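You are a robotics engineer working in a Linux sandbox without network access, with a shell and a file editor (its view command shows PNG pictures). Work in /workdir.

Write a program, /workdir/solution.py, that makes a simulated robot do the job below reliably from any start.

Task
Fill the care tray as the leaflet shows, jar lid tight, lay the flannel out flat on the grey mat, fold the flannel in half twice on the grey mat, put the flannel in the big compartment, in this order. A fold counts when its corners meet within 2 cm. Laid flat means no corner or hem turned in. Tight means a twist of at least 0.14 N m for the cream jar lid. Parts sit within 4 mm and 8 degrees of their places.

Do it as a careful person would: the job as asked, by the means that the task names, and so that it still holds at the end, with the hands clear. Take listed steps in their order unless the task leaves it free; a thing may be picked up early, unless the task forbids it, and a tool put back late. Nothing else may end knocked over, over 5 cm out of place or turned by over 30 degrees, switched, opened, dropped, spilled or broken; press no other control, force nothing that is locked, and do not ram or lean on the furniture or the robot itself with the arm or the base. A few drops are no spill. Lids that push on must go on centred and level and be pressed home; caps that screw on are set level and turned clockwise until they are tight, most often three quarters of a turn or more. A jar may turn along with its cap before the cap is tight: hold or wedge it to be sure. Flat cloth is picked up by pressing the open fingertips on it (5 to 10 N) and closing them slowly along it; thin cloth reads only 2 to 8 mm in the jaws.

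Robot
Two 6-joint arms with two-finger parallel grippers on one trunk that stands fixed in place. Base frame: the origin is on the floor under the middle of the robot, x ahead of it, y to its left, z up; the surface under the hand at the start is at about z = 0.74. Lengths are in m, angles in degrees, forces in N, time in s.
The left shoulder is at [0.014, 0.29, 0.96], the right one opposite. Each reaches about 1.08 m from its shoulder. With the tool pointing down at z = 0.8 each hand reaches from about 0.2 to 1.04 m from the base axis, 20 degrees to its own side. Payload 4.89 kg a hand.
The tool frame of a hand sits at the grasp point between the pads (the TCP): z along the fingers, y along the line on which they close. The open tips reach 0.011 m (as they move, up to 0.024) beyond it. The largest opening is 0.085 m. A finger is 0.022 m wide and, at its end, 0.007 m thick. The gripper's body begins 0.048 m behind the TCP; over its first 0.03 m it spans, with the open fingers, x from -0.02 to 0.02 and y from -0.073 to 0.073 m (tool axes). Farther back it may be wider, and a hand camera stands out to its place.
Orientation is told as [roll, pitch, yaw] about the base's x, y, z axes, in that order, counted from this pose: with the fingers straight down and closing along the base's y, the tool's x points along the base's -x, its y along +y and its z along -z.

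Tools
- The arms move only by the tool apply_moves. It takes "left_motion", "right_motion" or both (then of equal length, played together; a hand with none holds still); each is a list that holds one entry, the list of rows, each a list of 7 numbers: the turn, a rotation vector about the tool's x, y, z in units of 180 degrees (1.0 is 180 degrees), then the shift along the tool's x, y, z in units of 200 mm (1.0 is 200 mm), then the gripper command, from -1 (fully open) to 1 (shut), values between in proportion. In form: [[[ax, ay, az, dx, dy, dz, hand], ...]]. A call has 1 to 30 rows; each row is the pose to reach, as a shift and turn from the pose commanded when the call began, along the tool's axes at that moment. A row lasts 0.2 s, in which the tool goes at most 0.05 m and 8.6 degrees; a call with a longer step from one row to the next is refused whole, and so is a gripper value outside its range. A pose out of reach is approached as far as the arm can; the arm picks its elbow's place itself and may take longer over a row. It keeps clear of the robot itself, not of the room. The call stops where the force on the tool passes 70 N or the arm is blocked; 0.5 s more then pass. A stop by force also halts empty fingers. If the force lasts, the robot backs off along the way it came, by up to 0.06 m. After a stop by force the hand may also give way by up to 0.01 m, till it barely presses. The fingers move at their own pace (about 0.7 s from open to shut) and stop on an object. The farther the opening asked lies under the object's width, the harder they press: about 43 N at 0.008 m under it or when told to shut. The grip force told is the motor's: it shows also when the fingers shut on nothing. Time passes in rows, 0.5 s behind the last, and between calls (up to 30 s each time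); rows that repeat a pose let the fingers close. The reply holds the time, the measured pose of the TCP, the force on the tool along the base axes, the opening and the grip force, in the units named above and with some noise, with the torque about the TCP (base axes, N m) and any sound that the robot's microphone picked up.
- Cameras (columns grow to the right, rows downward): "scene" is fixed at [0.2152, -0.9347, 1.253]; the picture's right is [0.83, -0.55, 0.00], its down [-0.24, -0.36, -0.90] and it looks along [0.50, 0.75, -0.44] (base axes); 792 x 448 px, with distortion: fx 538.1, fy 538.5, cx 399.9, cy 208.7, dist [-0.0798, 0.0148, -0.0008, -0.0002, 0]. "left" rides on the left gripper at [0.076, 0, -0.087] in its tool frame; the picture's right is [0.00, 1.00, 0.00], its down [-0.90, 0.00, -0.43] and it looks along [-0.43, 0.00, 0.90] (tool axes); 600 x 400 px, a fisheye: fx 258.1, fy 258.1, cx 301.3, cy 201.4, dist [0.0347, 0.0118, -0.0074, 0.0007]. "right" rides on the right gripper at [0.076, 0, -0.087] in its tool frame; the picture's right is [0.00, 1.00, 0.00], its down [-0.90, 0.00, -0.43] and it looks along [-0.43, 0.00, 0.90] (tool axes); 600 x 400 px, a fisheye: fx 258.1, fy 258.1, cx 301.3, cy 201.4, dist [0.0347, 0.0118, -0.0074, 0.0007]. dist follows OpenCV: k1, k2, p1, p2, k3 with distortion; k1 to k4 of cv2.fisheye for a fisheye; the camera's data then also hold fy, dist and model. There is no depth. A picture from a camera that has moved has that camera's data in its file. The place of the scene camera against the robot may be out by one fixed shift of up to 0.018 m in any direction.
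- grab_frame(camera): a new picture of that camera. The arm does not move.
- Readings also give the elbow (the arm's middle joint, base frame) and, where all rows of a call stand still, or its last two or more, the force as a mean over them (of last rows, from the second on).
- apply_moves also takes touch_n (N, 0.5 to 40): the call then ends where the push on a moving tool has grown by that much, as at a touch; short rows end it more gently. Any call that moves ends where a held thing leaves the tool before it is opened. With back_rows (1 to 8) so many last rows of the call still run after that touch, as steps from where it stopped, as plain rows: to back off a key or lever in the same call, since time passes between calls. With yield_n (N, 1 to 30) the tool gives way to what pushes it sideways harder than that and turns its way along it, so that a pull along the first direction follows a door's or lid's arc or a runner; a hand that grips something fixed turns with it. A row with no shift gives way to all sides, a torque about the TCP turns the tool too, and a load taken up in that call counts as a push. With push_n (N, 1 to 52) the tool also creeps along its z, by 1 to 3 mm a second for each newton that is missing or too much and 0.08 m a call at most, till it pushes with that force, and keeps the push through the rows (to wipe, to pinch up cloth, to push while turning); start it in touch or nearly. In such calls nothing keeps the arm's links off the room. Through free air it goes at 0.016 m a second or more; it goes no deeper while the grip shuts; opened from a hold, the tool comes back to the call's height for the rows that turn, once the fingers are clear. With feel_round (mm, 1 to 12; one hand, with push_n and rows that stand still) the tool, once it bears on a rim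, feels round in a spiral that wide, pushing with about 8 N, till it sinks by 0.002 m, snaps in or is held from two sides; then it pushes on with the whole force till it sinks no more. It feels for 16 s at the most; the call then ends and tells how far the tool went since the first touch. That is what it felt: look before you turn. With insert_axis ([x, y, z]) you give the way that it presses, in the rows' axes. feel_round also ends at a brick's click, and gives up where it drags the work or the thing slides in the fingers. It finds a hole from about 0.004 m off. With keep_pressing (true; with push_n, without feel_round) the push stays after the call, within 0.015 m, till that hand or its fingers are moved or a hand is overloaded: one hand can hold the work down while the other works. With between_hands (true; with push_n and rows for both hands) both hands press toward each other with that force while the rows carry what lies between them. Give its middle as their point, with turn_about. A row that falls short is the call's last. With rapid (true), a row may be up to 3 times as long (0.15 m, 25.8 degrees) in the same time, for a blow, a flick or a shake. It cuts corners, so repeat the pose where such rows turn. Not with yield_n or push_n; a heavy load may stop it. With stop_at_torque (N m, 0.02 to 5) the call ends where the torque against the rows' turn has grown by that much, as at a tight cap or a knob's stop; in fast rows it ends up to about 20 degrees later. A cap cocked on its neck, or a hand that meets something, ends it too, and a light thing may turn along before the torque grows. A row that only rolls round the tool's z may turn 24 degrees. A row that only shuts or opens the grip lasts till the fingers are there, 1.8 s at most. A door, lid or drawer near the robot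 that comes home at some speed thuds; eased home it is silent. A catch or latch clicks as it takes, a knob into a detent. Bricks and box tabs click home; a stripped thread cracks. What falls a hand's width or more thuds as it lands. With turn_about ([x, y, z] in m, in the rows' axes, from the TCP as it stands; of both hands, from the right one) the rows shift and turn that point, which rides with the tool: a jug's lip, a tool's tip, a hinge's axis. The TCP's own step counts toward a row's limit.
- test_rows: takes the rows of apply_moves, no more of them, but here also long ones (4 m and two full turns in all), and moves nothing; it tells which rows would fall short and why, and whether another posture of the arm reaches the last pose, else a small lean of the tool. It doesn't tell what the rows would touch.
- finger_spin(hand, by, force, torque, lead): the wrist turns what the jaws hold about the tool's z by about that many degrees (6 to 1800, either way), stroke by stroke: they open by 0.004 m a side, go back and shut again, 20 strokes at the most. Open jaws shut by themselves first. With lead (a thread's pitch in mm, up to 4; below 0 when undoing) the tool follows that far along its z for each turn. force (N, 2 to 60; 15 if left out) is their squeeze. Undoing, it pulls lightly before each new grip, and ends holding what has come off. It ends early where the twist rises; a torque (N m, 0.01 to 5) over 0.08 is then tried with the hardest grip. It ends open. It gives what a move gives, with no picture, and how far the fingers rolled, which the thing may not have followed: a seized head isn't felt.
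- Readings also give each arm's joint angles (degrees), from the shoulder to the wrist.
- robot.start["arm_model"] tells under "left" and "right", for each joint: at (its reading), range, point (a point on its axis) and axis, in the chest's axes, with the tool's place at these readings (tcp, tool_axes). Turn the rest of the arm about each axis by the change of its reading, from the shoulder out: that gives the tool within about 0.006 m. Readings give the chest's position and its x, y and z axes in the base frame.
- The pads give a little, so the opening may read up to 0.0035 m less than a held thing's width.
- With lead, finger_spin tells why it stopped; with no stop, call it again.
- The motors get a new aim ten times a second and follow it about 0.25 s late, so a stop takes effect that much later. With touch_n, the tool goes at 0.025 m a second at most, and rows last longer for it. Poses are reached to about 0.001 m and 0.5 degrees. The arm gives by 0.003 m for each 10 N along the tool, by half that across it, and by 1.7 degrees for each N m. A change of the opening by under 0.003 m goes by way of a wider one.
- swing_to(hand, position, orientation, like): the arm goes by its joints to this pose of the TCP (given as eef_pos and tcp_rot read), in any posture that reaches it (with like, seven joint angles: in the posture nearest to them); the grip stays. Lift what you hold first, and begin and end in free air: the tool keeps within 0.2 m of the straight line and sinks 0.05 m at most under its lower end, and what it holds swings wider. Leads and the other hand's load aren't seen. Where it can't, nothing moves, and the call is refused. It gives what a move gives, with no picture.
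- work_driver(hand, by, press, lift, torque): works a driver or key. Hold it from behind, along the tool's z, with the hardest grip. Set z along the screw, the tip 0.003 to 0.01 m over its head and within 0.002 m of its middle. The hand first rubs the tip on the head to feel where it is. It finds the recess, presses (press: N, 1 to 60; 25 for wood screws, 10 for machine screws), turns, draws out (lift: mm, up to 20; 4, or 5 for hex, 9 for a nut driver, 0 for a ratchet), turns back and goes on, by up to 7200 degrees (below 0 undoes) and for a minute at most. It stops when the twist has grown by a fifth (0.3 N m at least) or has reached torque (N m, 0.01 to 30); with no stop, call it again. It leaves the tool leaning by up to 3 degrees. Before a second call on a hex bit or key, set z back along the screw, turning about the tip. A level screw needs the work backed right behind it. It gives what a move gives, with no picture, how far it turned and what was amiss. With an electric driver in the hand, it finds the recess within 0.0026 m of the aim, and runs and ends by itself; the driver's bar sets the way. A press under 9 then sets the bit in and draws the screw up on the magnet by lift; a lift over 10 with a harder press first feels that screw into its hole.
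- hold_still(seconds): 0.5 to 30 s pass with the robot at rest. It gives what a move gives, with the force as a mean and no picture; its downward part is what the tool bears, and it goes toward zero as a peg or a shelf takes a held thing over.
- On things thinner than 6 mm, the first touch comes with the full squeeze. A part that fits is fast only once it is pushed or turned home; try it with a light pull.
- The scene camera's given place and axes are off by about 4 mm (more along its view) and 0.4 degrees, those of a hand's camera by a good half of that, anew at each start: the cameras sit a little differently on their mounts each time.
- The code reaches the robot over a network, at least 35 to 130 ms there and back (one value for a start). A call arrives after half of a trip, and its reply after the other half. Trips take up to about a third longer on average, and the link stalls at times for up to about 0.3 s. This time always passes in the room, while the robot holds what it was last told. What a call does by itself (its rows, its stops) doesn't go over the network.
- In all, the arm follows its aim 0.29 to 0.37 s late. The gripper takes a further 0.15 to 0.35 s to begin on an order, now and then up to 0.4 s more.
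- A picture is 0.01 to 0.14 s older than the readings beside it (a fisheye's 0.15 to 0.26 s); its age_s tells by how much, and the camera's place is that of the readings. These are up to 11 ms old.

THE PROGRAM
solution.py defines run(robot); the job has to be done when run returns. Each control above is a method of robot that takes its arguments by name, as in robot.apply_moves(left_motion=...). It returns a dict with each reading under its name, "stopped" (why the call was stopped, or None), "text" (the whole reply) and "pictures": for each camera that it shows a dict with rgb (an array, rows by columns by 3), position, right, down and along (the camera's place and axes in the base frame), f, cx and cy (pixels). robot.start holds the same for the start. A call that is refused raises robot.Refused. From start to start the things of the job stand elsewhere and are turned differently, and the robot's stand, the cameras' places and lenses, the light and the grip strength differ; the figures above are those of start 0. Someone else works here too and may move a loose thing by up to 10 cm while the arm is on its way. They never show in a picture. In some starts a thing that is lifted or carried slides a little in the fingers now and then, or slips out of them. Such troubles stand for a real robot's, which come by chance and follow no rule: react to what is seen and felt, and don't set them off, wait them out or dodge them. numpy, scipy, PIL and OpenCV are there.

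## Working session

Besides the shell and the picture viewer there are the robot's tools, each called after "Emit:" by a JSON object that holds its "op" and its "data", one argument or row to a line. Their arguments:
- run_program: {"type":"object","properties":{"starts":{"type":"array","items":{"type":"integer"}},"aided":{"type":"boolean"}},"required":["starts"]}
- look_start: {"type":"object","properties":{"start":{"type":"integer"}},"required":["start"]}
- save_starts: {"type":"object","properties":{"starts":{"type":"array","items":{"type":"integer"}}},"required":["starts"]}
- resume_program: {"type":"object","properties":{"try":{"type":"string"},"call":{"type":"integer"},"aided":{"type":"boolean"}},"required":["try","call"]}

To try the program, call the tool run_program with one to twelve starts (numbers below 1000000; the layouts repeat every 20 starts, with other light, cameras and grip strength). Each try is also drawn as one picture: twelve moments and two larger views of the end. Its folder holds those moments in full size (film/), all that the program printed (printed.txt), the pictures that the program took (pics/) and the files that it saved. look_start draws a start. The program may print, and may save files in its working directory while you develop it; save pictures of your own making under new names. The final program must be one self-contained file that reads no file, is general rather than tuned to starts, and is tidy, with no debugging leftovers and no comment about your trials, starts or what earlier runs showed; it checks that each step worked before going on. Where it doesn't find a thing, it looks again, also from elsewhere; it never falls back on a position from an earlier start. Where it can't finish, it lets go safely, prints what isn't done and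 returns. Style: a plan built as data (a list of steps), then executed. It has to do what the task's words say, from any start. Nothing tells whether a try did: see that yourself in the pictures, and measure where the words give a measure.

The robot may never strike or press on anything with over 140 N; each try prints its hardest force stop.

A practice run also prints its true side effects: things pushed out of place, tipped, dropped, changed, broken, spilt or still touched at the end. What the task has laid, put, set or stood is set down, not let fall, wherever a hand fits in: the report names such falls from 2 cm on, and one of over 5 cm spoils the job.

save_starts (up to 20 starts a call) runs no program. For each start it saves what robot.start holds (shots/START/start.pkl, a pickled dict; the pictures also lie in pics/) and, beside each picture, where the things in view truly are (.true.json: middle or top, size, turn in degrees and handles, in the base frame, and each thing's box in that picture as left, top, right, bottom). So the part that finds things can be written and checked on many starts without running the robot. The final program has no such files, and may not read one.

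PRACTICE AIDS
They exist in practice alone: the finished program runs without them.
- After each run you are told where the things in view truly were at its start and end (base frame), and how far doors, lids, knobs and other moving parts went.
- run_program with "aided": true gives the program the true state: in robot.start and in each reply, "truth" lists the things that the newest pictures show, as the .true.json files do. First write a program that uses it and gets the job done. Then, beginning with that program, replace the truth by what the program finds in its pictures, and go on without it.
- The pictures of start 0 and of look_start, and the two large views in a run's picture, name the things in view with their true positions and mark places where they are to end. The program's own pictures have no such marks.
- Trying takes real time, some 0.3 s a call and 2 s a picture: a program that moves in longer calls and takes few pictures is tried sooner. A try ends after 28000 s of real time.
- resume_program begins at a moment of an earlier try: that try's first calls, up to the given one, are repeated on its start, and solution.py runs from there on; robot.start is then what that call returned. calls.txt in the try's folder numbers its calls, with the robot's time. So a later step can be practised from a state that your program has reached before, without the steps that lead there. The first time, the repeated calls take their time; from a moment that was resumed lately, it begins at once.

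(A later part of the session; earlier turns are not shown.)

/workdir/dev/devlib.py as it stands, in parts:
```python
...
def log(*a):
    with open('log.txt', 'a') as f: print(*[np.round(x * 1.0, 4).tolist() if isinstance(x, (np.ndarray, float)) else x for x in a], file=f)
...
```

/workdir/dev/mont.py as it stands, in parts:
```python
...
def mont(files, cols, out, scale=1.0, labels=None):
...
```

Emit:
{"op": "run_program", "data": {
  "starts": [132,133,134,135,136,137,138,139,140,141,142,143],
  "aided": true
}}

```text
start 132: the program ran to its end; ended at 915 s after 354 calls; force stops 1, the hardest at 70 N; side effects: none; picture: runs/056_start132/film.png
truly, at the start (base frame, m): care tray middle [0.798, -0.205, 0.756], turned -90.0 degrees; black polish tin middle [0.767, -0.367, 0.751], turned 158.0 degrees; brown polish tin middle [0.521, -0.3, 0.751], turned 127.0 degrees; suede block middle [0.988, -0.432, 0.753], turned 141.0 degrees; horsehair brush middle [0.594, -0.515, 0.756], turned -163.0 degrees; shoe cream jar middle [0.878, -0.419, 0.762], turned -119.0 degrees; cream jar lid middle [0.931, -0.504, 0.747], turned -144.0 degrees; flannel middle [0.772, 0.358, 0.758], its own corners [[0.678, 0.367, 0.741], [0.777, 0.324, 0.741], [0.867, 0.306, 0.741], [0.765, 0.424, 0.742]], 26% lying open; grey mat top [0.778, 0.095, 0.742], turned -90.0 degrees; big compartment top [0.726, -0.205, 0.746], turned -90.0 degrees; heel block middle [0.667, -0.603, 0.754], turned -90.0 degrees; heel trim middle [0.751, -0.603, 0.756], turned -90.0 degrees
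truly, at the end (base frame, m): care tray middle [0.833, -0.183, 0.756], turned -93.0 degrees; black polish tin middle [0.71, -0.241, 0.757], turned 155.0 degrees; brown polish tin middle [0.521, -0.3, 0.751], turned 127.0 degrees; suede block middle [0.988, -0.432, 0.753], turned 141.0 degrees; horsehair brush middle [0.594, -0.515, 0.756], turned -163.0 degrees; shoe cream jar middle [0.878, -0.419, 0.762], turned -119.0 degrees; cream jar lid middle [0.931, -0.504, 0.747], turned -144.0 degrees; flannel middle [0.766, 0.1, 0.744], its own corners [[0.635, -0.029, 0.743], [0.64, 0.233, 0.757], [0.901, 0.229, 0.743], [0.872, -0.014, 0.743]], 96% lying open; grey mat top [0.778, 0.095, 0.742], turned -90.0 degrees; big compartment top [0.761, -0.18, 0.746], turned -93.0 degrees; leaflet middle [1.047, 0.12, 0.873], turned -90.0 degrees; heel block middle [0.667, -0.603, 0.754], turned -90.0 degrees; heel trim middle [0.751, -0.603, 0.756], turned -90.0 degrees
Setback at 'put the black polish tin in its pocket': made on purpose
Setback at 'put the black polish tin in its pocket': the black polish tin is not in the fingers
Setback at 'put the black polish tin in its pocket': stopped in row 1 (right hand): the force on the tool passed its limit at 70 N (the readings are from after the stop); the commanded pose is now the measured one
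Setback at 'put the black polish tin in its pocket': the black polish tin is not in the fingers
Setback at 'put the black polish tin in its pocket': the black polish tin is not in the fingers

start 133: the program ran to its end; ended at 898 s after 348 calls; force stops 0; side effects: none; picture: runs/056_start133/film.png
truly, at the start (base frame, m): care tray middle [0.6, -0.192, 0.758], turned -179.0 degrees; black polish tin middle [0.468, -0.418, 0.751], turned -2.0 degrees; brown polish tin middle [0.605, -0.572, 0.751], turned -69.0 degrees; suede block middle [0.855, -0.481, 0.753], turned 122.0 degrees; horsehair brush middle [0.34, -0.486, 0.756], turned 97.0 degrees; shoe cream jar middle [0.363, -0.271, 0.762], turned 12.0 degrees; cream jar lid middle [0.848, -0.35, 0.747], turned -7.0 degrees; flannel middle [0.593, 0.267, 0.757], its own corners [[0.487, 0.288, 0.746], [0.58, 0.233, 0.741], [0.673, 0.193, 0.741], [0.605, 0.34, 0.742]], 25% lying open; grey mat top [0.628, -0.005, 0.742], turned -90.0 degrees; big compartment top [0.599, -0.12, 0.749], turned -179.0 degrees; leaflet middle [0.897, 0.02, 0.873], turned -90.0 degrees; heel block middle [0.517, -0.703, 0.754], turned -90.0 degrees; heel trim middle [0.601, -0.703, 0.756], turned -90.0 degrees; drying sachet middle [0.756, 0.425, 0.748], turned -90.0 degrees; heel lift middle [0.685, -0.703, 0.752], turned -90.0 degrees
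truly, at the end (base frame, m): care tray middle [0.598, -0.363, 0.756], turned -180.0 degrees; black polish tin middle [0.468, -0.418, 0.751], turned -2.0 degrees; brown polish tin middle [0.542, -0.423, 0.771], turned -145.0 degrees; suede block middle [0.855, -0.481, 0.753], turned 122.0 degrees; horsehair brush middle [0.34, -0.486, 0.756], turned 97.0 degrees; shoe cream jar middle [0.363, -0.271, 0.762], turned 12.0 degrees; cream jar lid middle [0.848, -0.35, 0.747], turned -7.0 degrees; flannel middle [0.579, 0.081, 0.751], its own corners [[0.504, 0.01, 0.749], [0.56, -0.048, 0.743], [0.511, 0.014, 0.743], [0.546, 0.203, 0.769]], 40% lying open; grey mat top [0.628, -0.005, 0.742], turned -90.0 degrees; big compartment top [0.597, -0.291, 0.746], turned -180.0 degrees; leaflet middle [0.897, 0.02, 0.873], turned -90.0 degrees; heel block middle [0.517, -0.703, 0.754], turned -90.0 degrees; heel trim middle [0.601, -0.703, 0.756], turned -90.0 degrees; steel shank middle [0.567, -0.781, 0.772], turned -90.0 degrees; heel lift middle [0.685, -0.703, 0.752], turned -90.0 degrees; parts board middle [0.643, -0.785, 0.765], turned -90.0 degrees
Setback at 'put the brown polish tin in its pocket': made on purpose

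start 134: the program ran to its end; ended at 887 s after 328 calls; force stops 0; side effects: none; picture: runs/056_start134/film.png
truly, at the start (base frame, m): care tray middle [0.73, -0.163, 0.756], turned -90.0 degrees; black polish tin middle [0.513, -0.265, 0.751], turned -98.0 degrees; brown polish tin middle [0.512, -0.367, 0.751], turned -177.0 degrees; suede block middle [0.683, -0.379, 0.753], turned 38.0 degrees; horsehair brush middle [0.782, -0.411, 0.756], turned 45.0 degrees; shoe cream jar middle [0.607, -0.4, 0.762], turned 75.0 degrees; cream jar lid middle [0.875, -0.316, 0.747], turned -125.0 degrees; flannel middle [0.715, 0.415, 0.756], its own corners [[0.633, 0.448, 0.749], [0.708, 0.386, 0.741], [0.797, 0.343, 0.741], [0.729, 0.5, 0.741]], 24% lying open; grey mat top [0.728, 0.145, 0.742], turned -90.0 degrees; big compartment top [0.658, -0.163, 0.746], turned -90.0 degrees; heel block middle [0.617, -0.553, 0.754], turned -90.0 degrees; heel trim middle [0.701, -0.553, 0.756], turned -90.0 degrees; leaflet middle [0.995, 0.162, 0.873], turned -90.0 degrees; heel lift middle [0.785, -0.553, 0.752], turned -90.0 degrees
truly, at the end (base frame, m): care tray middle [0.738, -0.146, 0.756], turned -97.0 degrees; black polish tin middle [0.513, -0.265, 0.751], turned -98.0 degrees; brown polish tin middle [0.512, -0.367, 0.751], turned -177.0 degrees; suede block middle [0.683, -0.379, 0.753], turned 38.0 degrees; horsehair brush middle [0.782, -0.411, 0.756], turned 45.0 degrees; shoe cream jar middle [0.858, -0.22, 0.782], turned 82.0 degrees; cream jar lid middle [0.858, -0.22, 0.801], turned 21.0 degrees; flannel middle [0.804, 0.165, 0.749], its own corners [[0.744, 0.116, 0.757], [0.794, 0.051, 0.743], [0.666, 0.23, 0.743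], [0.847, 0.327, 0.751]], 52% lying open; grey mat top [0.728, 0.145, 0.742], turned -90.0 degrees; big compartment top [0.666, -0.137, 0.746], turned -97.0 degrees; leaflet middle [0.995, 0.162, 0.873], turned -90.0 degrees; heel block middle [0.617, -0.553, 0.754], turned -90.0 degrees; heel trim middle [0.701, -0.553, 0.756], turned -90.0 degrees; steel shank middle [0.668, -0.631, 0.772], turned -90.0 degrees
Setback at 'screw the jar's lid tight': made on purpose

start 135: the program ran to its end; ended at 882 s after 330 calls; force stops 0; side effects: none; picture: runs/056_start135/film.png
truly, at the start (base frame, m): care tray middle [0.704, -0.166, 0.756], turned -91.0 degrees; black polish tin middle [0.621, -0.421, 0.751], turned -35.0 degrees; brown polish tin middle [0.346, -0.308, 0.751], turned -13.0 degrees; suede block middle [0.809, -0.439, 0.753], turned -7.0 degrees; horsehair brush middle [0.422, -0.203, 0.756], turned 56.0 degrees; shoe cream jar middle [0.686, -0.311, 0.762], turned 42.0 degrees; cream jar lid middle [0.472, -0.3, 0.747], turned 64.0 degrees; flannel middle [0.693, 0.438, 0.757], its own corners [[0.594, 0.442, 0.742], [0.685, 0.391, 0.741], [0.789, 0.385, 0.741], [0.716, 0.522, 0.741]], 27% lying open; grey mat top [0.678, 0.145, 0.742], turned -90.0 degrees; big compartment top [0.632, -0.165, 0.746], turned -91.0 degrees; leaflet middle [0.942, 0.18, 0.873], turned -89.0 degrees
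truly, at the end (base frame, m): care tray middle [0.704, -0.166, 0.756], turned -91.0 degrees; black polish tin middle [0.621, -0.421, 0.751], turned -35.0 degrees; brown polish tin middle [0.764, -0.223, 0.771], turned -27.0 degrees; suede block middle [0.809, -0.439, 0.753], turned -7.0 degrees; horsehair brush middle [0.422, -0.203, 0.756], turned 56.0 degrees; shoe cream jar middle [0.686, -0.311, 0.762], turned 42.0 degrees; cream jar lid middle [0.472, -0.3, 0.747], turned 64.0 degrees; flannel middle [0.654, 0.144, 0.745], its own corners [[0.528, 0.017, 0.749], [0.772, 0.012, 0.743], [0.793, 0.27, 0.748], [0.547, 0.256, 0.743]], 93% lying open; grey mat top [0.678, 0.145, 0.742], turned -90.0 degrees; big compartment top [0.632, -0.165, 0.746], turned -91.0 degrees; leaflet middle [0.942, 0.18, 0.873], turned -89.0 degrees; heel block middle [0.567, -0.553, 0.754], turned -90.0 degrees; heel trim middle [0.651, -0.553, 0.756], turned -90.0 degrees; steel shank middle [0.617, -0.631, 0.772], turned -90.0 degrees; heel lift middle [0.735, -0.553, 0.752], turned -90.0 degrees
Setback at 'put the brown polish tin in its pocket': made on purpose

start 136: the program ran to its end; ended at 975 s after 388 calls; force stops 0; side effects: none; picture: runs/056_start136/film.png
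truly, at the start (base frame, m): care tray middle [0.764, -0.134, 0.756], turned 84.0 degrees; black polish tin middle [0.336, -0.198, 0.751], turned -124.0 degrees; brown polish tin middle [0.438, -0.337, 0.751], turned -111.0 degrees; suede block middle [0.744, -0.427, 0.753], turned 89.0 degrees; horsehair brush middle [0.548, -0.401, 0.756], turned -162.0 degrees; shoe cream jar middle [0.789, -0.296, 0.762], turned -113.0 degrees; cream jar lid middle [0.695, -0.333, 0.747], turned -158.0 degrees; flannel middle [0.585, 0.481, 0.758], its own corners [[0.491, 0.512, 0.742], [0.573, 0.441, 0.741], [0.653, 0.405, 0.744], [0.627, 0.55, 0.741]], 26% lying open; grey mat top [0.628, 0.195, 0.742], turned -90.0 degrees; big compartment top [0.836, -0.142, 0.746], turned 84.0 degrees; heel lift middle [0.685, -0.503, 0.752], turned -90.0 degrees; heel tip middle [0.769, -0.503, 0.758], turned -90.0 degrees; heel trim middle [0.601, -0.503, 0.756], turned -90.0 degrees; heel block middle [0.517, -0.503, 0.754], turned -90.0 degrees; cork filler middle [0.693, -0.581, 0.755], turned -90.0 degrees; grip pad middle [0.771, -0.581, 0.756], turned -90.0 degrees
truly, at the end (base frame, m): care tray middle [0.764, -0.134, 0.756], turned 84.0 degrees; black polish tin middle [0.336, -0.198, 0.751], turned -124.0 degrees; brown polish tin middle [0.438, -0.337, 0.751], turned -111.0 degrees; suede block middle [0.704, -0.127, 0.773], turned -96.0 degrees; horsehair brush middle [0.548, -0.401, 0.756], turned -162.0 degrees; shoe cream jar middle [0.789, -0.296, 0.762], turned -113.0 degrees; cream jar lid middle [0.695, -0.333, 0.747], turned -158.0 degrees; flannel middle [0.604, 0.189, 0.75], its own corners [[0.637, 0.258, 0.754], [0.623, 0.272, 0.743], [0.653, 0.276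, 0.747], [0.639, 0.262, 0.749]], 25% lying open; grey mat top [0.628, 0.195, 0.742], turned -90.0 degrees; big compartment top [0.836, -0.142, 0.746], turned 84.0 degrees; leaflet middle [0.897, 0.221, 0.873], turned -91.0 degrees; heel block middle [0.517, -0.503, 0.754], turned -90.0 degrees; heel trim middle [0.601, -0.503, 0.756], turned -90.0 degrees; steel shank middle [0.568, -0.581, 0.772], turned -90.0 degrees; heel lift middle [0.685, -0.503, 0.752], turned -90.0 degrees; parts board middle [0.643, -0.585, 0.765], turned -90.0 degrees
Setback at 'put the suede block in its pocket': made on purpose
Setback at 'put the suede block in its pocket': the suede block is not in the fingers
Setback at 'put the suede block in its pocket': the suede block is not in the fingers

start 137: the program ran to its end; ended at 908 s after 384 calls; force stops 0; side effects: none; picture: runs/056_start137/film.png
truly, at the start (base frame, m): care tray middle [0.701, 0.006, 0.758], turned 175.0 degrees; black polish tin middle [0.612, -0.349, 0.751], turned -10.0 degrees; brown polish tin middle [0.807, -0.255, 0.751], turned 176.0 degrees; suede block middle [0.765, -0.329, 0.753], turned 70.0 degrees; horsehair brush middle [0.593, -0.244, 0.756], turned -5.0 degrees; shoe cream jar middle [0.893, -0.307, 0.762], turned -48.0 degrees; cream jar lid middle [0.511, -0.347, 0.747], turned 59.0 degrees; flannel middle [0.65, 0.443, 0.754], its own corners [[0.525, 0.414, 0.742], [0.632, 0.402, 0.741], [0.764, 0.395, 0.741], [0.617, 0.529, 0.743]], 33% lying open; grey mat top [0.678, 0.195, 0.742], turned -90.0 degrees; big compartment top [0.707, 0.078, 0.749], turned 175.0 degrees; leaflet middle [0.946, 0.214, 0.873], turned -88.0 degrees
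truly, at the end (base frame, m): care tray middle [0.696, -0.169, 0.756], turned 174.0 degrees; black polish tin middle [0.612, -0.356, 0.752], turned -11.0 degrees; brown polish tin middle [0.81, -0.256, 0.752], turned 179.0 degrees; suede block middle [0.763, -0.356, 0.753], turned 84.0 degrees; horsehair brush middle [0.668, -0.121, 0.762], turned -60.0 degrees; shoe cream jar middle [0.893, -0.307, 0.762], turned -48.0 degrees; cream jar lid middle [0.511, -0.347, 0.747], turned 59.0 degrees; flannel middle [0.661, 0.197, 0.745], its own corners [[0.531, 0.319, 0.743], [0.782, 0.31, 0.743], [0.786, 0.064, 0.744], [0.528, 0.073, 0.749]], 95% lying open; grey mat top [0.678, 0.195, 0.742], turned -90.0 degrees; big compartment top [0.704, -0.098, 0.746], turned 174.0 degrees; leaflet middle [0.946, 0.214, 0.873], turned -88.0 degrees; heel block middle [0.567, -0.503, 0.754], turned -90.0 degrees; heel trim middle [0.651, -0.503, 0.756], turned -90.0 degrees; steel shank middle [0.617, -0.581, 0.772], turned -90.0 degrees; heel lift middle [0.735, -0.503, 0.752], turned -90.0 degrees
Setback at 'put the horsehair brush in its pocket': made on purpose
Setback at 'put the horsehair brush in its pocket': the horsehair brush does not show clearly
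Setback at 'put the horsehair brush in its pocket': the horsehair brush does not show clearly

start 138: the program ran to its end; ended at 898 s after 342 calls; force stops 0; side effects: none; picture: runs/056_start138/film.png
truly, at the start (base frame, m): care tray middle [0.698, -0.255, 0.756], turned -90.0 degrees; black polish tin middle [0.442, -0.33, 0.751], turned 129.0 degrees; brown polish tin middle [0.471, -0.478, 0.751], turned 80.0 degrees; suede block middle [0.901, -0.528, 0.753], turned 121.0 degrees; horsehair brush middle [0.663, -0.436, 0.756], turned 169.0 degrees; shoe cream jar middle [0.931, -0.319, 0.762], turned -36.0 degrees; cream jar lid middle [0.756, -0.567, 0.747], turned 57.0 degrees; flannel middle [0.717, 0.319, 0.757], its own corners [[0.613, 0.337, 0.743], [0.708, 0.294, 0.741], [0.802, 0.247, 0.741], [0.726, 0.395, 0.741]], 26% lying open; grey mat top [0.678, 0.045, 0.742], turned -90.0 degrees; big compartment top [0.626, -0.255, 0.746], turned -90.0 degrees; heel block middle [0.567, -0.653, 0.754], turned -90.0 degrees; heel trim middle [0.651, -0.653, 0.756], turned -90.0 degrees; heel lift middle [0.735, -0.653, 0.752], turned -90.0 degrees; leaflet middle [0.944, 0.074, 0.873], turned -90.0 degrees; steel shank middle [0.617, -0.731, 0.772], turned -90.0 degrees
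truly, at the end (base frame, m): care tray middle [0.703, -0.253, 0.756], turned -90.0 degrees; black polish tin middle [0.442, -0.33, 0.751], turned 129.0 degrees; brown polish tin middle [0.471, -0.478, 0.751], turned 80.0 degrees; suede block middle [0.901, -0.528, 0.753], turned 121.0 degrees; horsehair brush middle [0.833, -0.224, 0.776], turned 90.0 degrees; shoe cream jar middle [0.931, -0.319, 0.762], turned -36.0 degrees; cream jar lid middle [0.756, -0.567, 0.747], turned 57.0 degrees; flannel middle [0.696, 0.086, 0.745], its own corners [[0.77, -0.033, 0.752], [0.581, -0.057, 0.743], [0.562, 0.212, 0.743], [0.787, 0.214, 0.756]], 86% lying open; grey mat top [0.678, 0.045, 0.742], turned -90.0 degrees; big compartment top [0.631, -0.254, 0.746], turned -90.0 degrees; leaflet middle [0.944, 0.074, 0.873], turned -90.0 degrees; heel block middle [0.567, -0.653, 0.754], turned -90.0 degrees; heel trim middle [0.651, -0.653, 0.756], turned -90.0 degrees; steel shank middle [0.617, -0.731, 0.772], turned -90.0 degrees; heel lift middle [0.735, -0.653, 0.752], turned -90.0 degrees
Setback at 'put the horsehair brush in its pocket': made on purpose
Setback at 'put the horsehair brush in its pocket': the care tray is no longer where it was

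start 139: the program ran to its end; ended at 883 s after 323 calls; force stops 0; side effects: none; picture: runs/056_start139/film.png
truly, at the start (base frame, m): care tray middle [0.648, -0.22, 0.756], turned -84.0 degrees; black polish tin middle [0.695, -0.469, 0.751], turned -169.0 degrees; brown polish tin middle [0.421, -0.46, 0.751], turned -69.0 degrees; suede block middle [0.526, -0.427, 0.753], turned 24.0 degrees; horsehair brush middle [0.658, -0.374, 0.756], turned -9.0 degrees; shoe cream jar middle [0.979, -0.403, 0.762], turned 26.0 degrees; cream jar lid middle [0.909, -0.298, 0.747], turned 6.0 degrees; flannel middle [0.725, 0.369, 0.761], its own corners [[0.63, 0.385, 0.742], [0.717, 0.334, 0.741], [0.833, 0.337, 0.741], [0.717, 0.443, 0.741]], 24% lying open; grey mat top [0.678, 0.095, 0.742], turned -90.0 degrees; big compartment top [0.577, -0.227, 0.746], turned -84.0 degrees; leaflet middle [0.947, 0.12, 0.873], turned -90.0 degrees; heel block middle [0.567, -0.603, 0.754], turned -90.0 degrees; heel trim middle [0.651, -0.603, 0.756], turned -90.0 degrees; heel lift middle [0.735, -0.603, 0.752], turned -90.0 degrees
truly, at the end (base frame, m): care tray middle [0.648, -0.22, 0.756], turned -84.0 degrees; black polish tin middle [0.695, -0.469, 0.751], turned -169.0 degrees; brown polish tin middle [0.421, -0.46, 0.751], turned -69.0 degrees; suede block middle [0.526, -0.427, 0.753], turned 24.0 degrees; horsehair brush middle [0.658, -0.374, 0.756], turned -9.0 degrees; shoe cream jar middle [0.783, -0.264, 0.782], turned 6.0 degrees; cream jar lid middle [0.909, -0.298, 0.747], turned 6.0 degrees; flannel middle [0.703, 0.119, 0.745], its own corners [[0.778, 0.252, 0.761], [0.766, 0.023, 0.76], [0.581, -0.011, 0.753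], [0.579, 0.25, 0.748]], 82% lying open; grey mat top [0.678, 0.095, 0.742], turned -90.0 degrees; big compartment top [0.577, -0.227, 0.746], turned -84.0 degrees; leaflet middle [0.947, 0.12, 0.873], turned -90.0 degrees; heel block middle [0.567, -0.603, 0.754], turned -90.0 degrees; heel trim middle [0.651, -0.603, 0.756], turned -90.0 degrees; steel shank middle [0.618, -0.681, 0.772], turned -90.0 degrees; heel lift middle [0.735, -0.603, 0.752], turned -90.0 degrees
Setback at 'put the shoe cream jar in its pocket': made on purpose

start 140: the program ran to its end; ended at 756 s after 283 calls; force stops 0; side effects: none; picture: runs/056_start140/film.png
truly, at the start (base frame, m): care tray middle [0.859, -0.38, 0.756], turned -175.0 degrees; black polish tin middle [0.532, -0.501, 0.751], turned 137.0 degrees; brown polish tin middle [0.39, -0.377, 0.751], turned -32.0 degrees; suede block middle [0.604, -0.297, 0.753], turned -93.0 degrees; horsehair brush middle [0.678, -0.524, 0.756], turned -179.0 degrees; shoe cream jar middle [0.683, -0.407, 0.762], turned 66.0 degrees; cream jar lid middle [0.658, -0.208, 0.747], turned -106.0 degrees; flannel middle [0.67, 0.299, 0.759], its own corners [[0.569, 0.283, 0.743], [0.67, 0.268, 0.741], [0.777, 0.274, 0.741], [0.64, 0.371, 0.741]], 24% lying open; grey mat top [0.628, 0.045, 0.742], turned -90.0 degrees; big compartment top [0.852, -0.308, 0.746], turned -175.0 degrees; leaflet middle [0.892, 0.071, 0.873], turned -89.0 degrees; heel trim middle [0.601, -0.653, 0.756], turned -90.0 degrees; heel lift middle [0.685, -0.653, 0.752], turned -90.0 degrees; heel block middle [0.517, -0.653, 0.754], turned -90.0 degrees
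truly, at the end (base frame, m): care tray middle [0.859, -0.38, 0.756], turned -175.0 degrees; black polish tin middle [0.532, -0.501, 0.751], turned 137.0 degrees; brown polish tin middle [0.39, -0.377, 0.751], turned -32.0 degrees; suede block middle [0.604, -0.297, 0.753], turned -93.0 degrees; horsehair brush middle [0.678, -0.524, 0.756], turned -179.0 degrees; shoe cream jar middle [0.813, -0.513, 0.782], turned 96.0 degrees; cream jar lid middle [0.658, -0.208, 0.747], turned -106.0 degrees; flannel middle [0.852, -0.31, 0.752], its own corners [[0.782, -0.257, 0.755], [0.79, -0.249, 0.747], [0.785, -0.245, 0.75], [0.794, -0.243, 0.759]], 25% lying open; grey mat top [0.628, 0.045, 0.742], turned -90.0 degrees; big compartment top [0.852, -0.308, 0.746], turned -175.0 degrees; right blue pump middle [0.579, 0.587, 0.781], turned -180.0 degrees; left blue pump middle [0.668, 0.587, 0.781], turned -180.0 degrees; pulp toe form middle [0.756, 0.566, 0.755], turned -180.0 degrees; drying sachet middle [0.756, 0.475, 0.748], turned -90.0 degrees; leaflet middle [0.897, 0.07, 0.873], turned -90.0 degrees; heel tip middle [0.769, -0.653, 0.758], turned -90.0 degrees
Setback at 'put the shoe cream jar in its pocket': made on purpose

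start 141: the program ran to its end; ended at 919 s after 343 calls; force stops 0; side effects: none; picture: runs/056_start141/film.png
truly, at the start (base frame, m): care tray middle [0.606, -0.197, 0.756], turned -88.0 degrees; black polish tin middle [0.585, -0.341, 0.751], turned -91.0 degrees; brown polish tin middle [0.746, -0.433, 0.751], turned 10.0 degrees; suede block middle [0.607, -0.442, 0.753], turned -165.0 degrees; horsehair brush middle [0.704, -0.35, 0.756], turned -16.0 degrees; shoe cream jar middle [0.825, -0.324, 0.762], turned 127.0 degrees; cream jar lid middle [0.521, -0.509, 0.747], turned -135.0 degrees; flannel middle [0.676, 0.332, 0.758], its own corners [[0.576, 0.344, 0.741], [0.676, 0.302, 0.741], [0.76, 0.264, 0.744], [0.683, 0.406, 0.741]], 25% lying open; grey mat top [0.678, 0.095, 0.742], turned -90.0 degrees; big compartment top [0.534, -0.199, 0.746], turned -88.0 degrees; heel trim middle [0.651, -0.603, 0.756], turned -90.0 degrees; heel block middle [0.567, -0.603, 0.754], turned -90.0 degrees; heel lift middle [0.735, -0.603, 0.752], turned -90.0 degrees; heel tip middle [0.819, -0.603, 0.758], turned -90.0 degrees; steel shank middle [0.617, -0.681, 0.772], turned -90.0 degrees; cork filler middle [0.743, -0.681, 0.755], turned -90.0 degrees
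truly, at the end (base frame, m): care tray middle [0.606, -0.197, 0.756], turned -88.0 degrees; black polish tin middle [0.585, -0.341, 0.751], turned -91.0 degrees; brown polish tin middle [0.746, -0.433, 0.751], turned 10.0 degrees; suede block middle [0.607, -0.442, 0.753], turned -165.0 degrees; horsehair brush middle [0.704, -0.35, 0.756], turned -16.0 degrees; shoe cream jar middle [0.736, -0.252, 0.782], turned 91.0 degrees; cream jar lid middle [0.521, -0.509, 0.747], turned -135.0 degrees; flannel middle [0.658, 0.088, 0.744], its own corners [[0.793, -0.042, 0.743], [0.788, 0.223, 0.744], [0.519, 0.217, 0.743], [0.53, -0.042, 0.746]], 99% lying open; grey mat top [0.678, 0.095, 0.742], turned -90.0 degrees; big compartment top [0.534, -0.199, 0.746], turned -88.0 degrees; leaflet middle [0.948, 0.12, 0.873], turned -90.0 degrees; heel block middle [0.567, -0.603, 0.754], turned -90.0 degrees; heel trim middle [0.651, -0.603, 0.756], turned -90.0 degrees; steel shank middle [0.617, -0.681, 0.772], turned -90.0 degrees; heel lift middle [0.735, -0.603, 0.752], turned -90.0 degrees
Setback at 'put the shoe cream jar in its pocket': made on purpose

start 142: the program ran to its end; ended at 917 s after 336 calls; force stops 0; side effects: none; picture: runs/056_start142/film.png
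truly, at the start (base frame, m): care tray middle [0.616, -0.1, 0.758], turned 161.0 degrees; black polish tin middle [0.573, -0.377, 0.751], turned 146.0 degrees; brown polish tin middle [0.844, -0.252, 0.751], turned 104.0 degrees; suede block middle [0.763, -0.36, 0.753], turned 151.0 degrees; horsehair brush middle [0.439, -0.371, 0.756], turned 132.0 degrees; shoe cream jar middle [0.774, -0.455, 0.762], turned -128.0 degrees; cream jar lid middle [0.693, -0.52, 0.747], turned 81.0 degrees; flannel middle [0.685, 0.362, 0.759], its own corners [[0.592, 0.398, 0.741], [0.68, 0.335, 0.741], [0.771, 0.292, 0.741], [0.693, 0.435, 0.741]], 23% lying open; grey mat top [0.678, 0.095, 0.742], turned -90.0 degrees; big compartment top [0.64, -0.032, 0.748], turned 161.0 degrees; leaflet middle [0.947, 0.12, 0.873], turned -90.0 degrees; drying sachet middle [0.806, 0.525, 0.748], turned -90.0 degrees
truly, at the end (base frame, m): care tray middle [0.617, -0.288, 0.756], turned 159.0 degrees; black polish tin middle [0.553, -0.472, 0.752], turned 101.0 degrees; brown polish tin middle [0.844, -0.252, 0.751], turned 104.0 degrees; suede block middle [0.763, -0.36, 0.753], turned 151.0 degrees; horsehair brush middle [0.431, -0.38, 0.756], turned 119.0 degrees; shoe cream jar middle [0.515, -0.386, 0.782], turned -111.0 degrees; cream jar lid middle [0.515, -0.386, 0.801], turned -94.0 degrees; flannel middle [0.608, 0.195, 0.754], its own corners [[0.621, 0.266, 0.78], [0.626, 0.141, 0.783], [0.576, 0.034, 0.745], [0.666, 0.153, 0.78]], 29% lying open; grey mat top [0.678, 0.095, 0.742], turned -90.0 degrees; big compartment top [0.642, -0.22, 0.746], turned 159.0 degrees; heel block middle [0.567, -0.603, 0.754], turned -90.0 degrees; leaflet middle [0.947, 0.12, 0.873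], turned -90.0 degrees; heel trim middle [0.651, -0.603, 0.756], turned -90.0 degrees; steel shank middle [0.617, -0.681, 0.772], turned -90.0 degrees; heel lift middle [0.735, -0.603, 0.752], turned -90.0 degrees
Setback at 'screw the jar's lid tight': the cream jar lid is not in the fingers

start 143: the program ran to its end; ended at 1089 s after 418 calls; force stops 0; side effects: none; picture: runs/056_start143/film.png
truly, at the start (base frame, m): care tray middle [0.682, -0.304, 0.756], turned -89.0 degrees; black polish tin middle [0.432, -0.412, 0.751], turned 48.0 degrees; brown polish tin middle [0.594, -0.578, 0.751], turned -95.0 degrees; suede block middle [0.7, -0.592, 0.753], turned 53.0 degrees; horsehair brush middle [0.735, -0.507, 0.756], turned -15.0 degrees; shoe cream jar middle [0.985, -0.354, 0.762], turned 102.0 degrees; cream jar lid middle [0.845, -0.573, 0.747], turned -156.0 degrees; flannel middle [0.737, 0.224, 0.757], its own corners [[0.638, 0.228, 0.744], [0.723, 0.189, 0.741], [0.832, 0.16, 0.743], [0.72, 0.274, 0.741]], 25% lying open; grey mat top [0.728, -0.005, 0.742], turned -90.0 degrees; big compartment top [0.61, -0.305, 0.746], turned -89.0 degrees
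truly, at the end (base frame, m): care tray middle [0.689, -0.289, 0.756], turned -96.0 degrees; black polish tin middle [0.432, -0.412, 0.751], turned 48.0 degrees; brown polish tin middle [0.594, -0.578, 0.751], turned -95.0 degrees; suede block middle [0.7, -0.592, 0.753], turned 53.0 degrees; horsehair brush middle [0.735, -0.507, 0.756], turned -15.0 degrees; shoe cream jar middle [0.81, -0.361, 0.782], turned 85.0 degrees; cream jar lid middle [0.81, -0.361, 0.801], turned 153.0 degrees; flannel middle [0.618, -0.306, 0.753], its own corners [[0.576, -0.224, 0.747], [0.565, -0.253, 0.747], [0.557, -0.241, 0.753], [0.571, -0.224, 0.747]], 26% lying open; grey mat top [0.728, -0.005, 0.742], turned -90.0 degrees; big compartment top [0.617, -0.282, 0.746], turned -96.0 degrees; right blue pump middle [0.679, 0.536, 0.781], turned 180.0 degrees; left blue pump middle [0.768, 0.536, 0.781], turned 180.0 degrees; heel trim middle [0.701, -0.703, 0.756], turned -90.0 degrees; heel block middle [0.617, -0.703, 0.754], turned -90.0 degrees
Setback at 'screw the jar's lid tight': made on purpose
```

```bash
cd /workdir; cat > dev/story2.py <<'EOF'
import sys,re,glob
for d in sorted(glob.glob(f'/workdir/runs/{sys.argv[1]}_start*')):
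    if sys.argv[2:] and d.split('start')[-1] not in sys.argv[2:]: continue
    out=[]; on=False; n=-1; last=''
    for l in open(d+'/log.txt'):
        w=l.split()
        if not w: continue
        if w[0]=='SHOW': n+=1
        if w[0]=='STEP' and w[1]=='lay_flat': on=True; out.append('\n   '+w[-1])
        if not on: continue
        if w[0]=='SHOW':
            if w[2] in('FLAT','fold1','fold2','stowed'): out.append('[%d:'%n+w[2]+(' '+' '.join(w[w.index('gap')+1:w.index('FL')]) if 'gap' in w else '')+']')
            elif w[2]=='iron': 
                if w[1]!=last: out.append('i'+w[3][1:].lstrip('0'))
            else: out.append(w[3][1:].lstrip('0')+w[2])
            last=w[1]
        elif w[0]=='PINCH' and int(w[1])>1: out[-1]+='+'*(int(w[1])-1)
        if w[0]=='PINCH' and len(w)==3 and out[-1].startswith(('[','w')): out.append('w'+w[2][1:])
        elif w[0]=='PUTDOWN' and w[2]!='None': out[-1]+='x'+('slip' if 'left the tool' in l or 'slipped' in l else 'short' if 'short' in l else '' if 'not caught' in l else l[18:50])
        elif w[0]=='TROUBLE': out.append('U' if w[2]=='Untidy' else '!'+' '.join(w[3:])[:50])
        elif w[0] in('DONE','CLINGS','DEVERR'): out.append(l.strip()[:100])
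    print(d.split('start')[-1],' '.join(out))
EOF
python3 dev/story2.py 056
```

```text
132 
   t178 .27D16 .37R .44R .95N i1.03 i1.03 [6:FLAT] [7:fold1 2 4] [8:fold2 15] w4.6 [9:stowed 16] U 
   t507 .25D40 .35R .89N+ i1.01 i1.01 1.00R+xslip .44R .70R+ .86N .96N i.99 i.99
133 
   t166 .26D16 .38R+ .57R .63N .65R .67N .50D36 .30D16 .30D16 .41R .68N i1.00 i1.00 i1.02 [14:FLAT] [15:fold1 7 10] [16:fold2 26] w8.3 w7.3 w6.9 w7.3 w7.6 !the layers of the folded flannel were not all caug 
   t864 .24D40
134 
   t282 .25D16 .34R .35R .82N i1.02 i1.02 1.02N i1.03 i1.03 i1.04 1.04R+ .88N i1.03 i1.03 [14:FLAT] [15:fold1 4 6] [16:fold2 27] U 
   t785 .29D40 .36R .55Rxshort
135 
   t202 .28D16 .44R .97N .94N i1.00 i1.00 1.00R+ .89N i1.04 i1.04 i1.05 [11:FLAT] [12:fold1 3 6] [13:fold2 29] U 
   t633 .29D40 .35R .43R .53Rxslip .45R .81N
136 
   t243 .26D16 .34R .55R+ .86N i1.04 i1.04 [6:FLAT] [7:fold1 2 4] [8:fold2 37] U 
   t527 .29D40 .30R .42R .88N i1.01 i1.01 i1.04 [16:FLAT] [17:fold1 4 8] [18:fold2 18] w8.3 w6.6 w6.4 w5.9 w6.6 !the layers of the folded flannel were not all caug 
   t971
137 
   t291 .35D16 .45R+ .75N+ i.99 i.99 i.99 i.99 1.00R+ .84N i1.02 i1.02 i1.03 i1.03 [13:FLAT] [14:fold1 3 4] [15:fold2 13] w3.4 [16:stowed 25] U 
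   t800 .25D40 .39R .88N
138 
   t202 .27D16 .34R .35R .56N i1.00 i1.00 1.00R+ .87N+ i1.03 i1.03 i1.05 i1.05 1.05R .94N i1.04 i1.04 i1.05 1.04R+ .87N i1.04 i1.04 i1.05 1.05R+
139 
   t91 .25D16 .27D16 .28D16 .35D16 .37R .58N .95N .95R .88N i1.02 i1.02 i1.02 i1.02 1.03R+ .88N i.99 i.99 i1.00 i1.00 i1.01 i1.01 [21:FLAT] [22:fold1 6 8] [23:fold2 28] U 
   t759 .29D40 .46R .72R
140 
   t178 .25D16 .45R .45R .43R .47D36 .55R .75N i.99 i.99 .49R .94N i1.04 i1.04 i1.05 [14:FLAT] [15:fold1 4 8] [16:fold2 16] w4.2 [17:stowed 18] DONE 0 t755
141 
   t145 .26D16 .44R .43R .53R .83N i1.02 i1.02 1.03R+ .88N .98N i1.00 i1.00 .94R .88N i1.02 i1.02 1.03R+ .88N i1.00 i1.00 i.99 i.99 i1.00 i1.00 .94N i1.00 i1.00
142 
   t244 .24D16 .44R .45R .43R .40D36 .33R .65N .92N i.99 i.99 i1.02 i1.02 1.02R .92N i1.03 i1.03 [16:FLAT] [17:fold1 3 6] [18:fold2 25] U 
   t834 .29D40 .40Rxslip
143 
   t283 .26D16 .44R+ .94N .97N i.99 i.99 .94R 1.00N i.99 i.99 i1.02 [11:FLAT] [12:fold1 5 14] U 
   t664 .53N i1.02 i1.02 i1.02 i1.02 1.01N i1.04 i1.04 i1.03 [22:FLAT] [23:fold1 3 7] [24:fold2 15] w6.5 w8.8 w7.4 w3.9 !the flannel is not inside the big compartment 
   t1086
```

```bash
cd /workdir && for r in 052 053 054 056; do for d in runs/${r}_start*; do grep "^LOC fold\|^LOC stow" $d/log.txt | cut -d' ' -f2- | sed 's/, /,/g; s/\] \[[0-9.,]*\]$/]/' | awk -v s=${d##*/} '$1=="fold1"{f=$2} $1=="fold2"&&p=="fold1"{print s, "f1", f, "f2", $2} {p=$1}'; done; done | sed 's/_start/:/' | awk '{print $1,$5}' | paste - - ; cat dev/an9.py
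```

```text
052:102 [[-10,2,-5],[-4,2,4],[21,-9,-3],[-6,5,4]]	052:105 [[-1,7,8],[-6,11,-3],[14,-11,-3],[-8,-7,-3]]
052:108 [[21,-47,-6],[46,-41,4],[-30,49,3],[-37,39,-1]]	052:114 [[8,1,-3],[-28,9,-3],[3,-10,6],[17,-1,0]]
052:117 [[-7,3,-5],[3,-3,-5],[5,-1,2],[-1,1,7]]	052:81 [[2,-2,4],[4,0,1],[3,0,-1],[-10,2,-3]]
052:83 [[1,-2,3],[-7,2,-5],[2,1,0],[4,-1,1]]	052:84 [[5,0,0],[2,0,-5],[-8,4,-5],[1,-4,8]]
052:87 [[3,-12,3],[3,-6,-3],[3,3,6],[-9,15,-7]]	052:99 [[4,1,0],[0,-5,4],[-8,5,-1],[3,-1,-1]]
053:80 [[-8,5,-2],[0,0,3],[5,0,0],[3,-6,-2]]	053:82 [[-6,4,-4],[2,-2,-3],[3,2,0],[0,-4,8]]
053:85 [[7,5,2],[-3,-11,-3],[-6,7,-3],[2,-1,6]]	053:86 [[9,2,1],[-6,-9,-2],[-5,5,-4],[3,3,4]]
053:88 [[10,-5,0],[-6,-2,-4],[-4,2,4],[0,4,-2]]	053:89 [[-7,3,-3],[2,-4,-3],[3,2,2],[1,-1,6]]
053:92 [[8,6,-1],[-5,0,7],[-7,-9,-4],[4,2,-1]]	053:96 [[6,3,1],[-3,2,7],[-6,-2,-4],[3,-3,-4]]
053:98 [[4,3,-7],[-7,4,-8],[2,-1,10],[2,-5,5]]	054:100 [[15,-13,-1],[-9,-1,-2],[-2,9,5],[-4,5,-2]]
054:104 [[17,-5,-2],[-7,-1,-3],[-5,3,5],[-4,2,-2]]	054:104 [[9,4,2],[5,-4,5],[-20,1,-3],[5,0,-2]]
054:106 [[1,0,4],[-7,-6,-2],[1,5,-2],[5,1,-1]]	054:107 [[-4,1,3],[-6,9,-1],[17,-10,1],[-7,1,-1]]
054:109 [[-4,5,-5],[-5,-11,-4],[9,2,0],[0,4,7]]	054:111 [[6,4,-1],[6,-8,-1],[-7,0,-4],[-5,4,4]]
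054:113 [[-4,0,-3],[-2,-3,3],[-2,8,1],[7,-5,1]]	054:115 [[-8,-1,-5],[-1,0,11],[6,4,-3],[4,-2,-4]]
054:116 [[-7,-2,16],[-6,3,-8],[6,1,-4],[7,-3,-4]]	056:132 [[0,1,3],[5,2,0],[4,-5,-1],[-9,1,0]]
056:133 [[-2,-4,-6],[-11,-5,3],[11,8,-2],[2,2,6]]	056:134 [[0,-4,-1],[8,-11,3],[2,6,0],[-10,9,0]]
056:135 [[16,-13,-1],[-7,4,-1],[-5,4,2],[-4,6,0]]	056:136 [[-4,5,2],[-2,7,0],[18,-17,0],[-13,4,0]]
056:136 [[-1,-9,2],[-4,7,-6],[10,5,1],[-6,-3,2]]	056:137 [[3,-1,-1],[-7,2,-1],[0,3,3],[5,-4,0]]
056:139 [[-8,6,-3],[-10,5,-1],[16,-7,1],[1,-4,3]]	056:140 [[0,2,5],[-8,2,-5],[3,-3,-4],[5,-2,5]]
056:142 [[-4,5,6],[-4,6,-2],[15,-10,-2],[-7,-1,-2]]	056:143 [[2,-3,-3],[-8,3,-3],[2,1,8],[4,-1,-1]]
import sys, glob, re, numpy as np
for r in sys.argv[1:]:
  for d in sorted(glob.glob(f'/workdir/runs/{r}_start*')):
    for l in open(d+'/log.txt'):
        if l.startswith(('LOC fold2','LOC stowed')):
            tag=l.split()[1]; a=np.array(eval(l[l.index('[['):l.index(']]')+2])); 
            if tag=='fold2': o=np.argsort(a[:,2])
            a=a[o]; g=np.linalg.norm(a[:,None]-a[None],axis=-1).max(); g2=np.linalg.norm((a[:,None]-a[None])[...,:2],axis=-1).max(); b=a[:3]; g3=np.linalg.norm(b[:,None]-b[None],axis=-1).max()
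            print(d[14:].replace('_start',':').ljust(8),tag.ljust(6),'along',*['%3d'%x for x in a[:,0]],' lat',*['%3d'%x for x in a[:,1]],' z',*['%2d'%x for x in a[:,2]-a[:,2].min()],' gap %d flat %d low3 %d'%(g,g2,g3))
```

```bash
cd /workdir && cat > dev/pk.py <<'EOF'
import sys; sys.path.insert(0,'/workdir/dev')
import cv2; from mont import mont
# pk.py RUN cols crop scale s:n[,n] ...
run,cols,crop,scale=sys.argv[1],int(sys.argv[2]),int(sys.argv[3]),float(sys.argv[4]); ims=[];lab=[]
for a in sys.argv[5:]:
    s,ns=a.split(':')
    for part in ns.split(','):
        lo,hi=(part.split('-')*2)[:2]
        for n in range(int(lo),int(hi)+1):
            im=cv2.imread(f'/workdir/runs/{run}_start{s}/c{n:02d}.png'); c=(400-crop)//2; ims.append(im[c:400-c,c:400-c]); lab.append(f'{s}:{n}')
mont(ims,cols,'/workdir/view/a.png',scale,lab)
EOF
python3 dev/pk.py 056 6 190 1.35 132:8,9 133:16 134:16 135:13 136:8,18 137:15,16 139:23 140:16,17 142:18 143:24,25
```

```text
[ WARN:0@0.048] global loadsave.cpp:275 findDecoder imread_('/workdir/runs/056_start143/c25.png'): can't open/read file: check file path/integrity
Traceback (most recent call last):
  File "/workdir/dev/pk.py", line 10, in <module>
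    im=cv2.imread(f'/workdir/runs/{run}_start{s}/c{n:02d}.png'); c=(400-crop)//2; ims.append(im[c:400-c,c:400-c]); lab.append(f'{s}:{n}')
                                                                                             ~~^^^^^^^^^^^^^^^^^
TypeError: 'NoneType' object is not subscriptable
```

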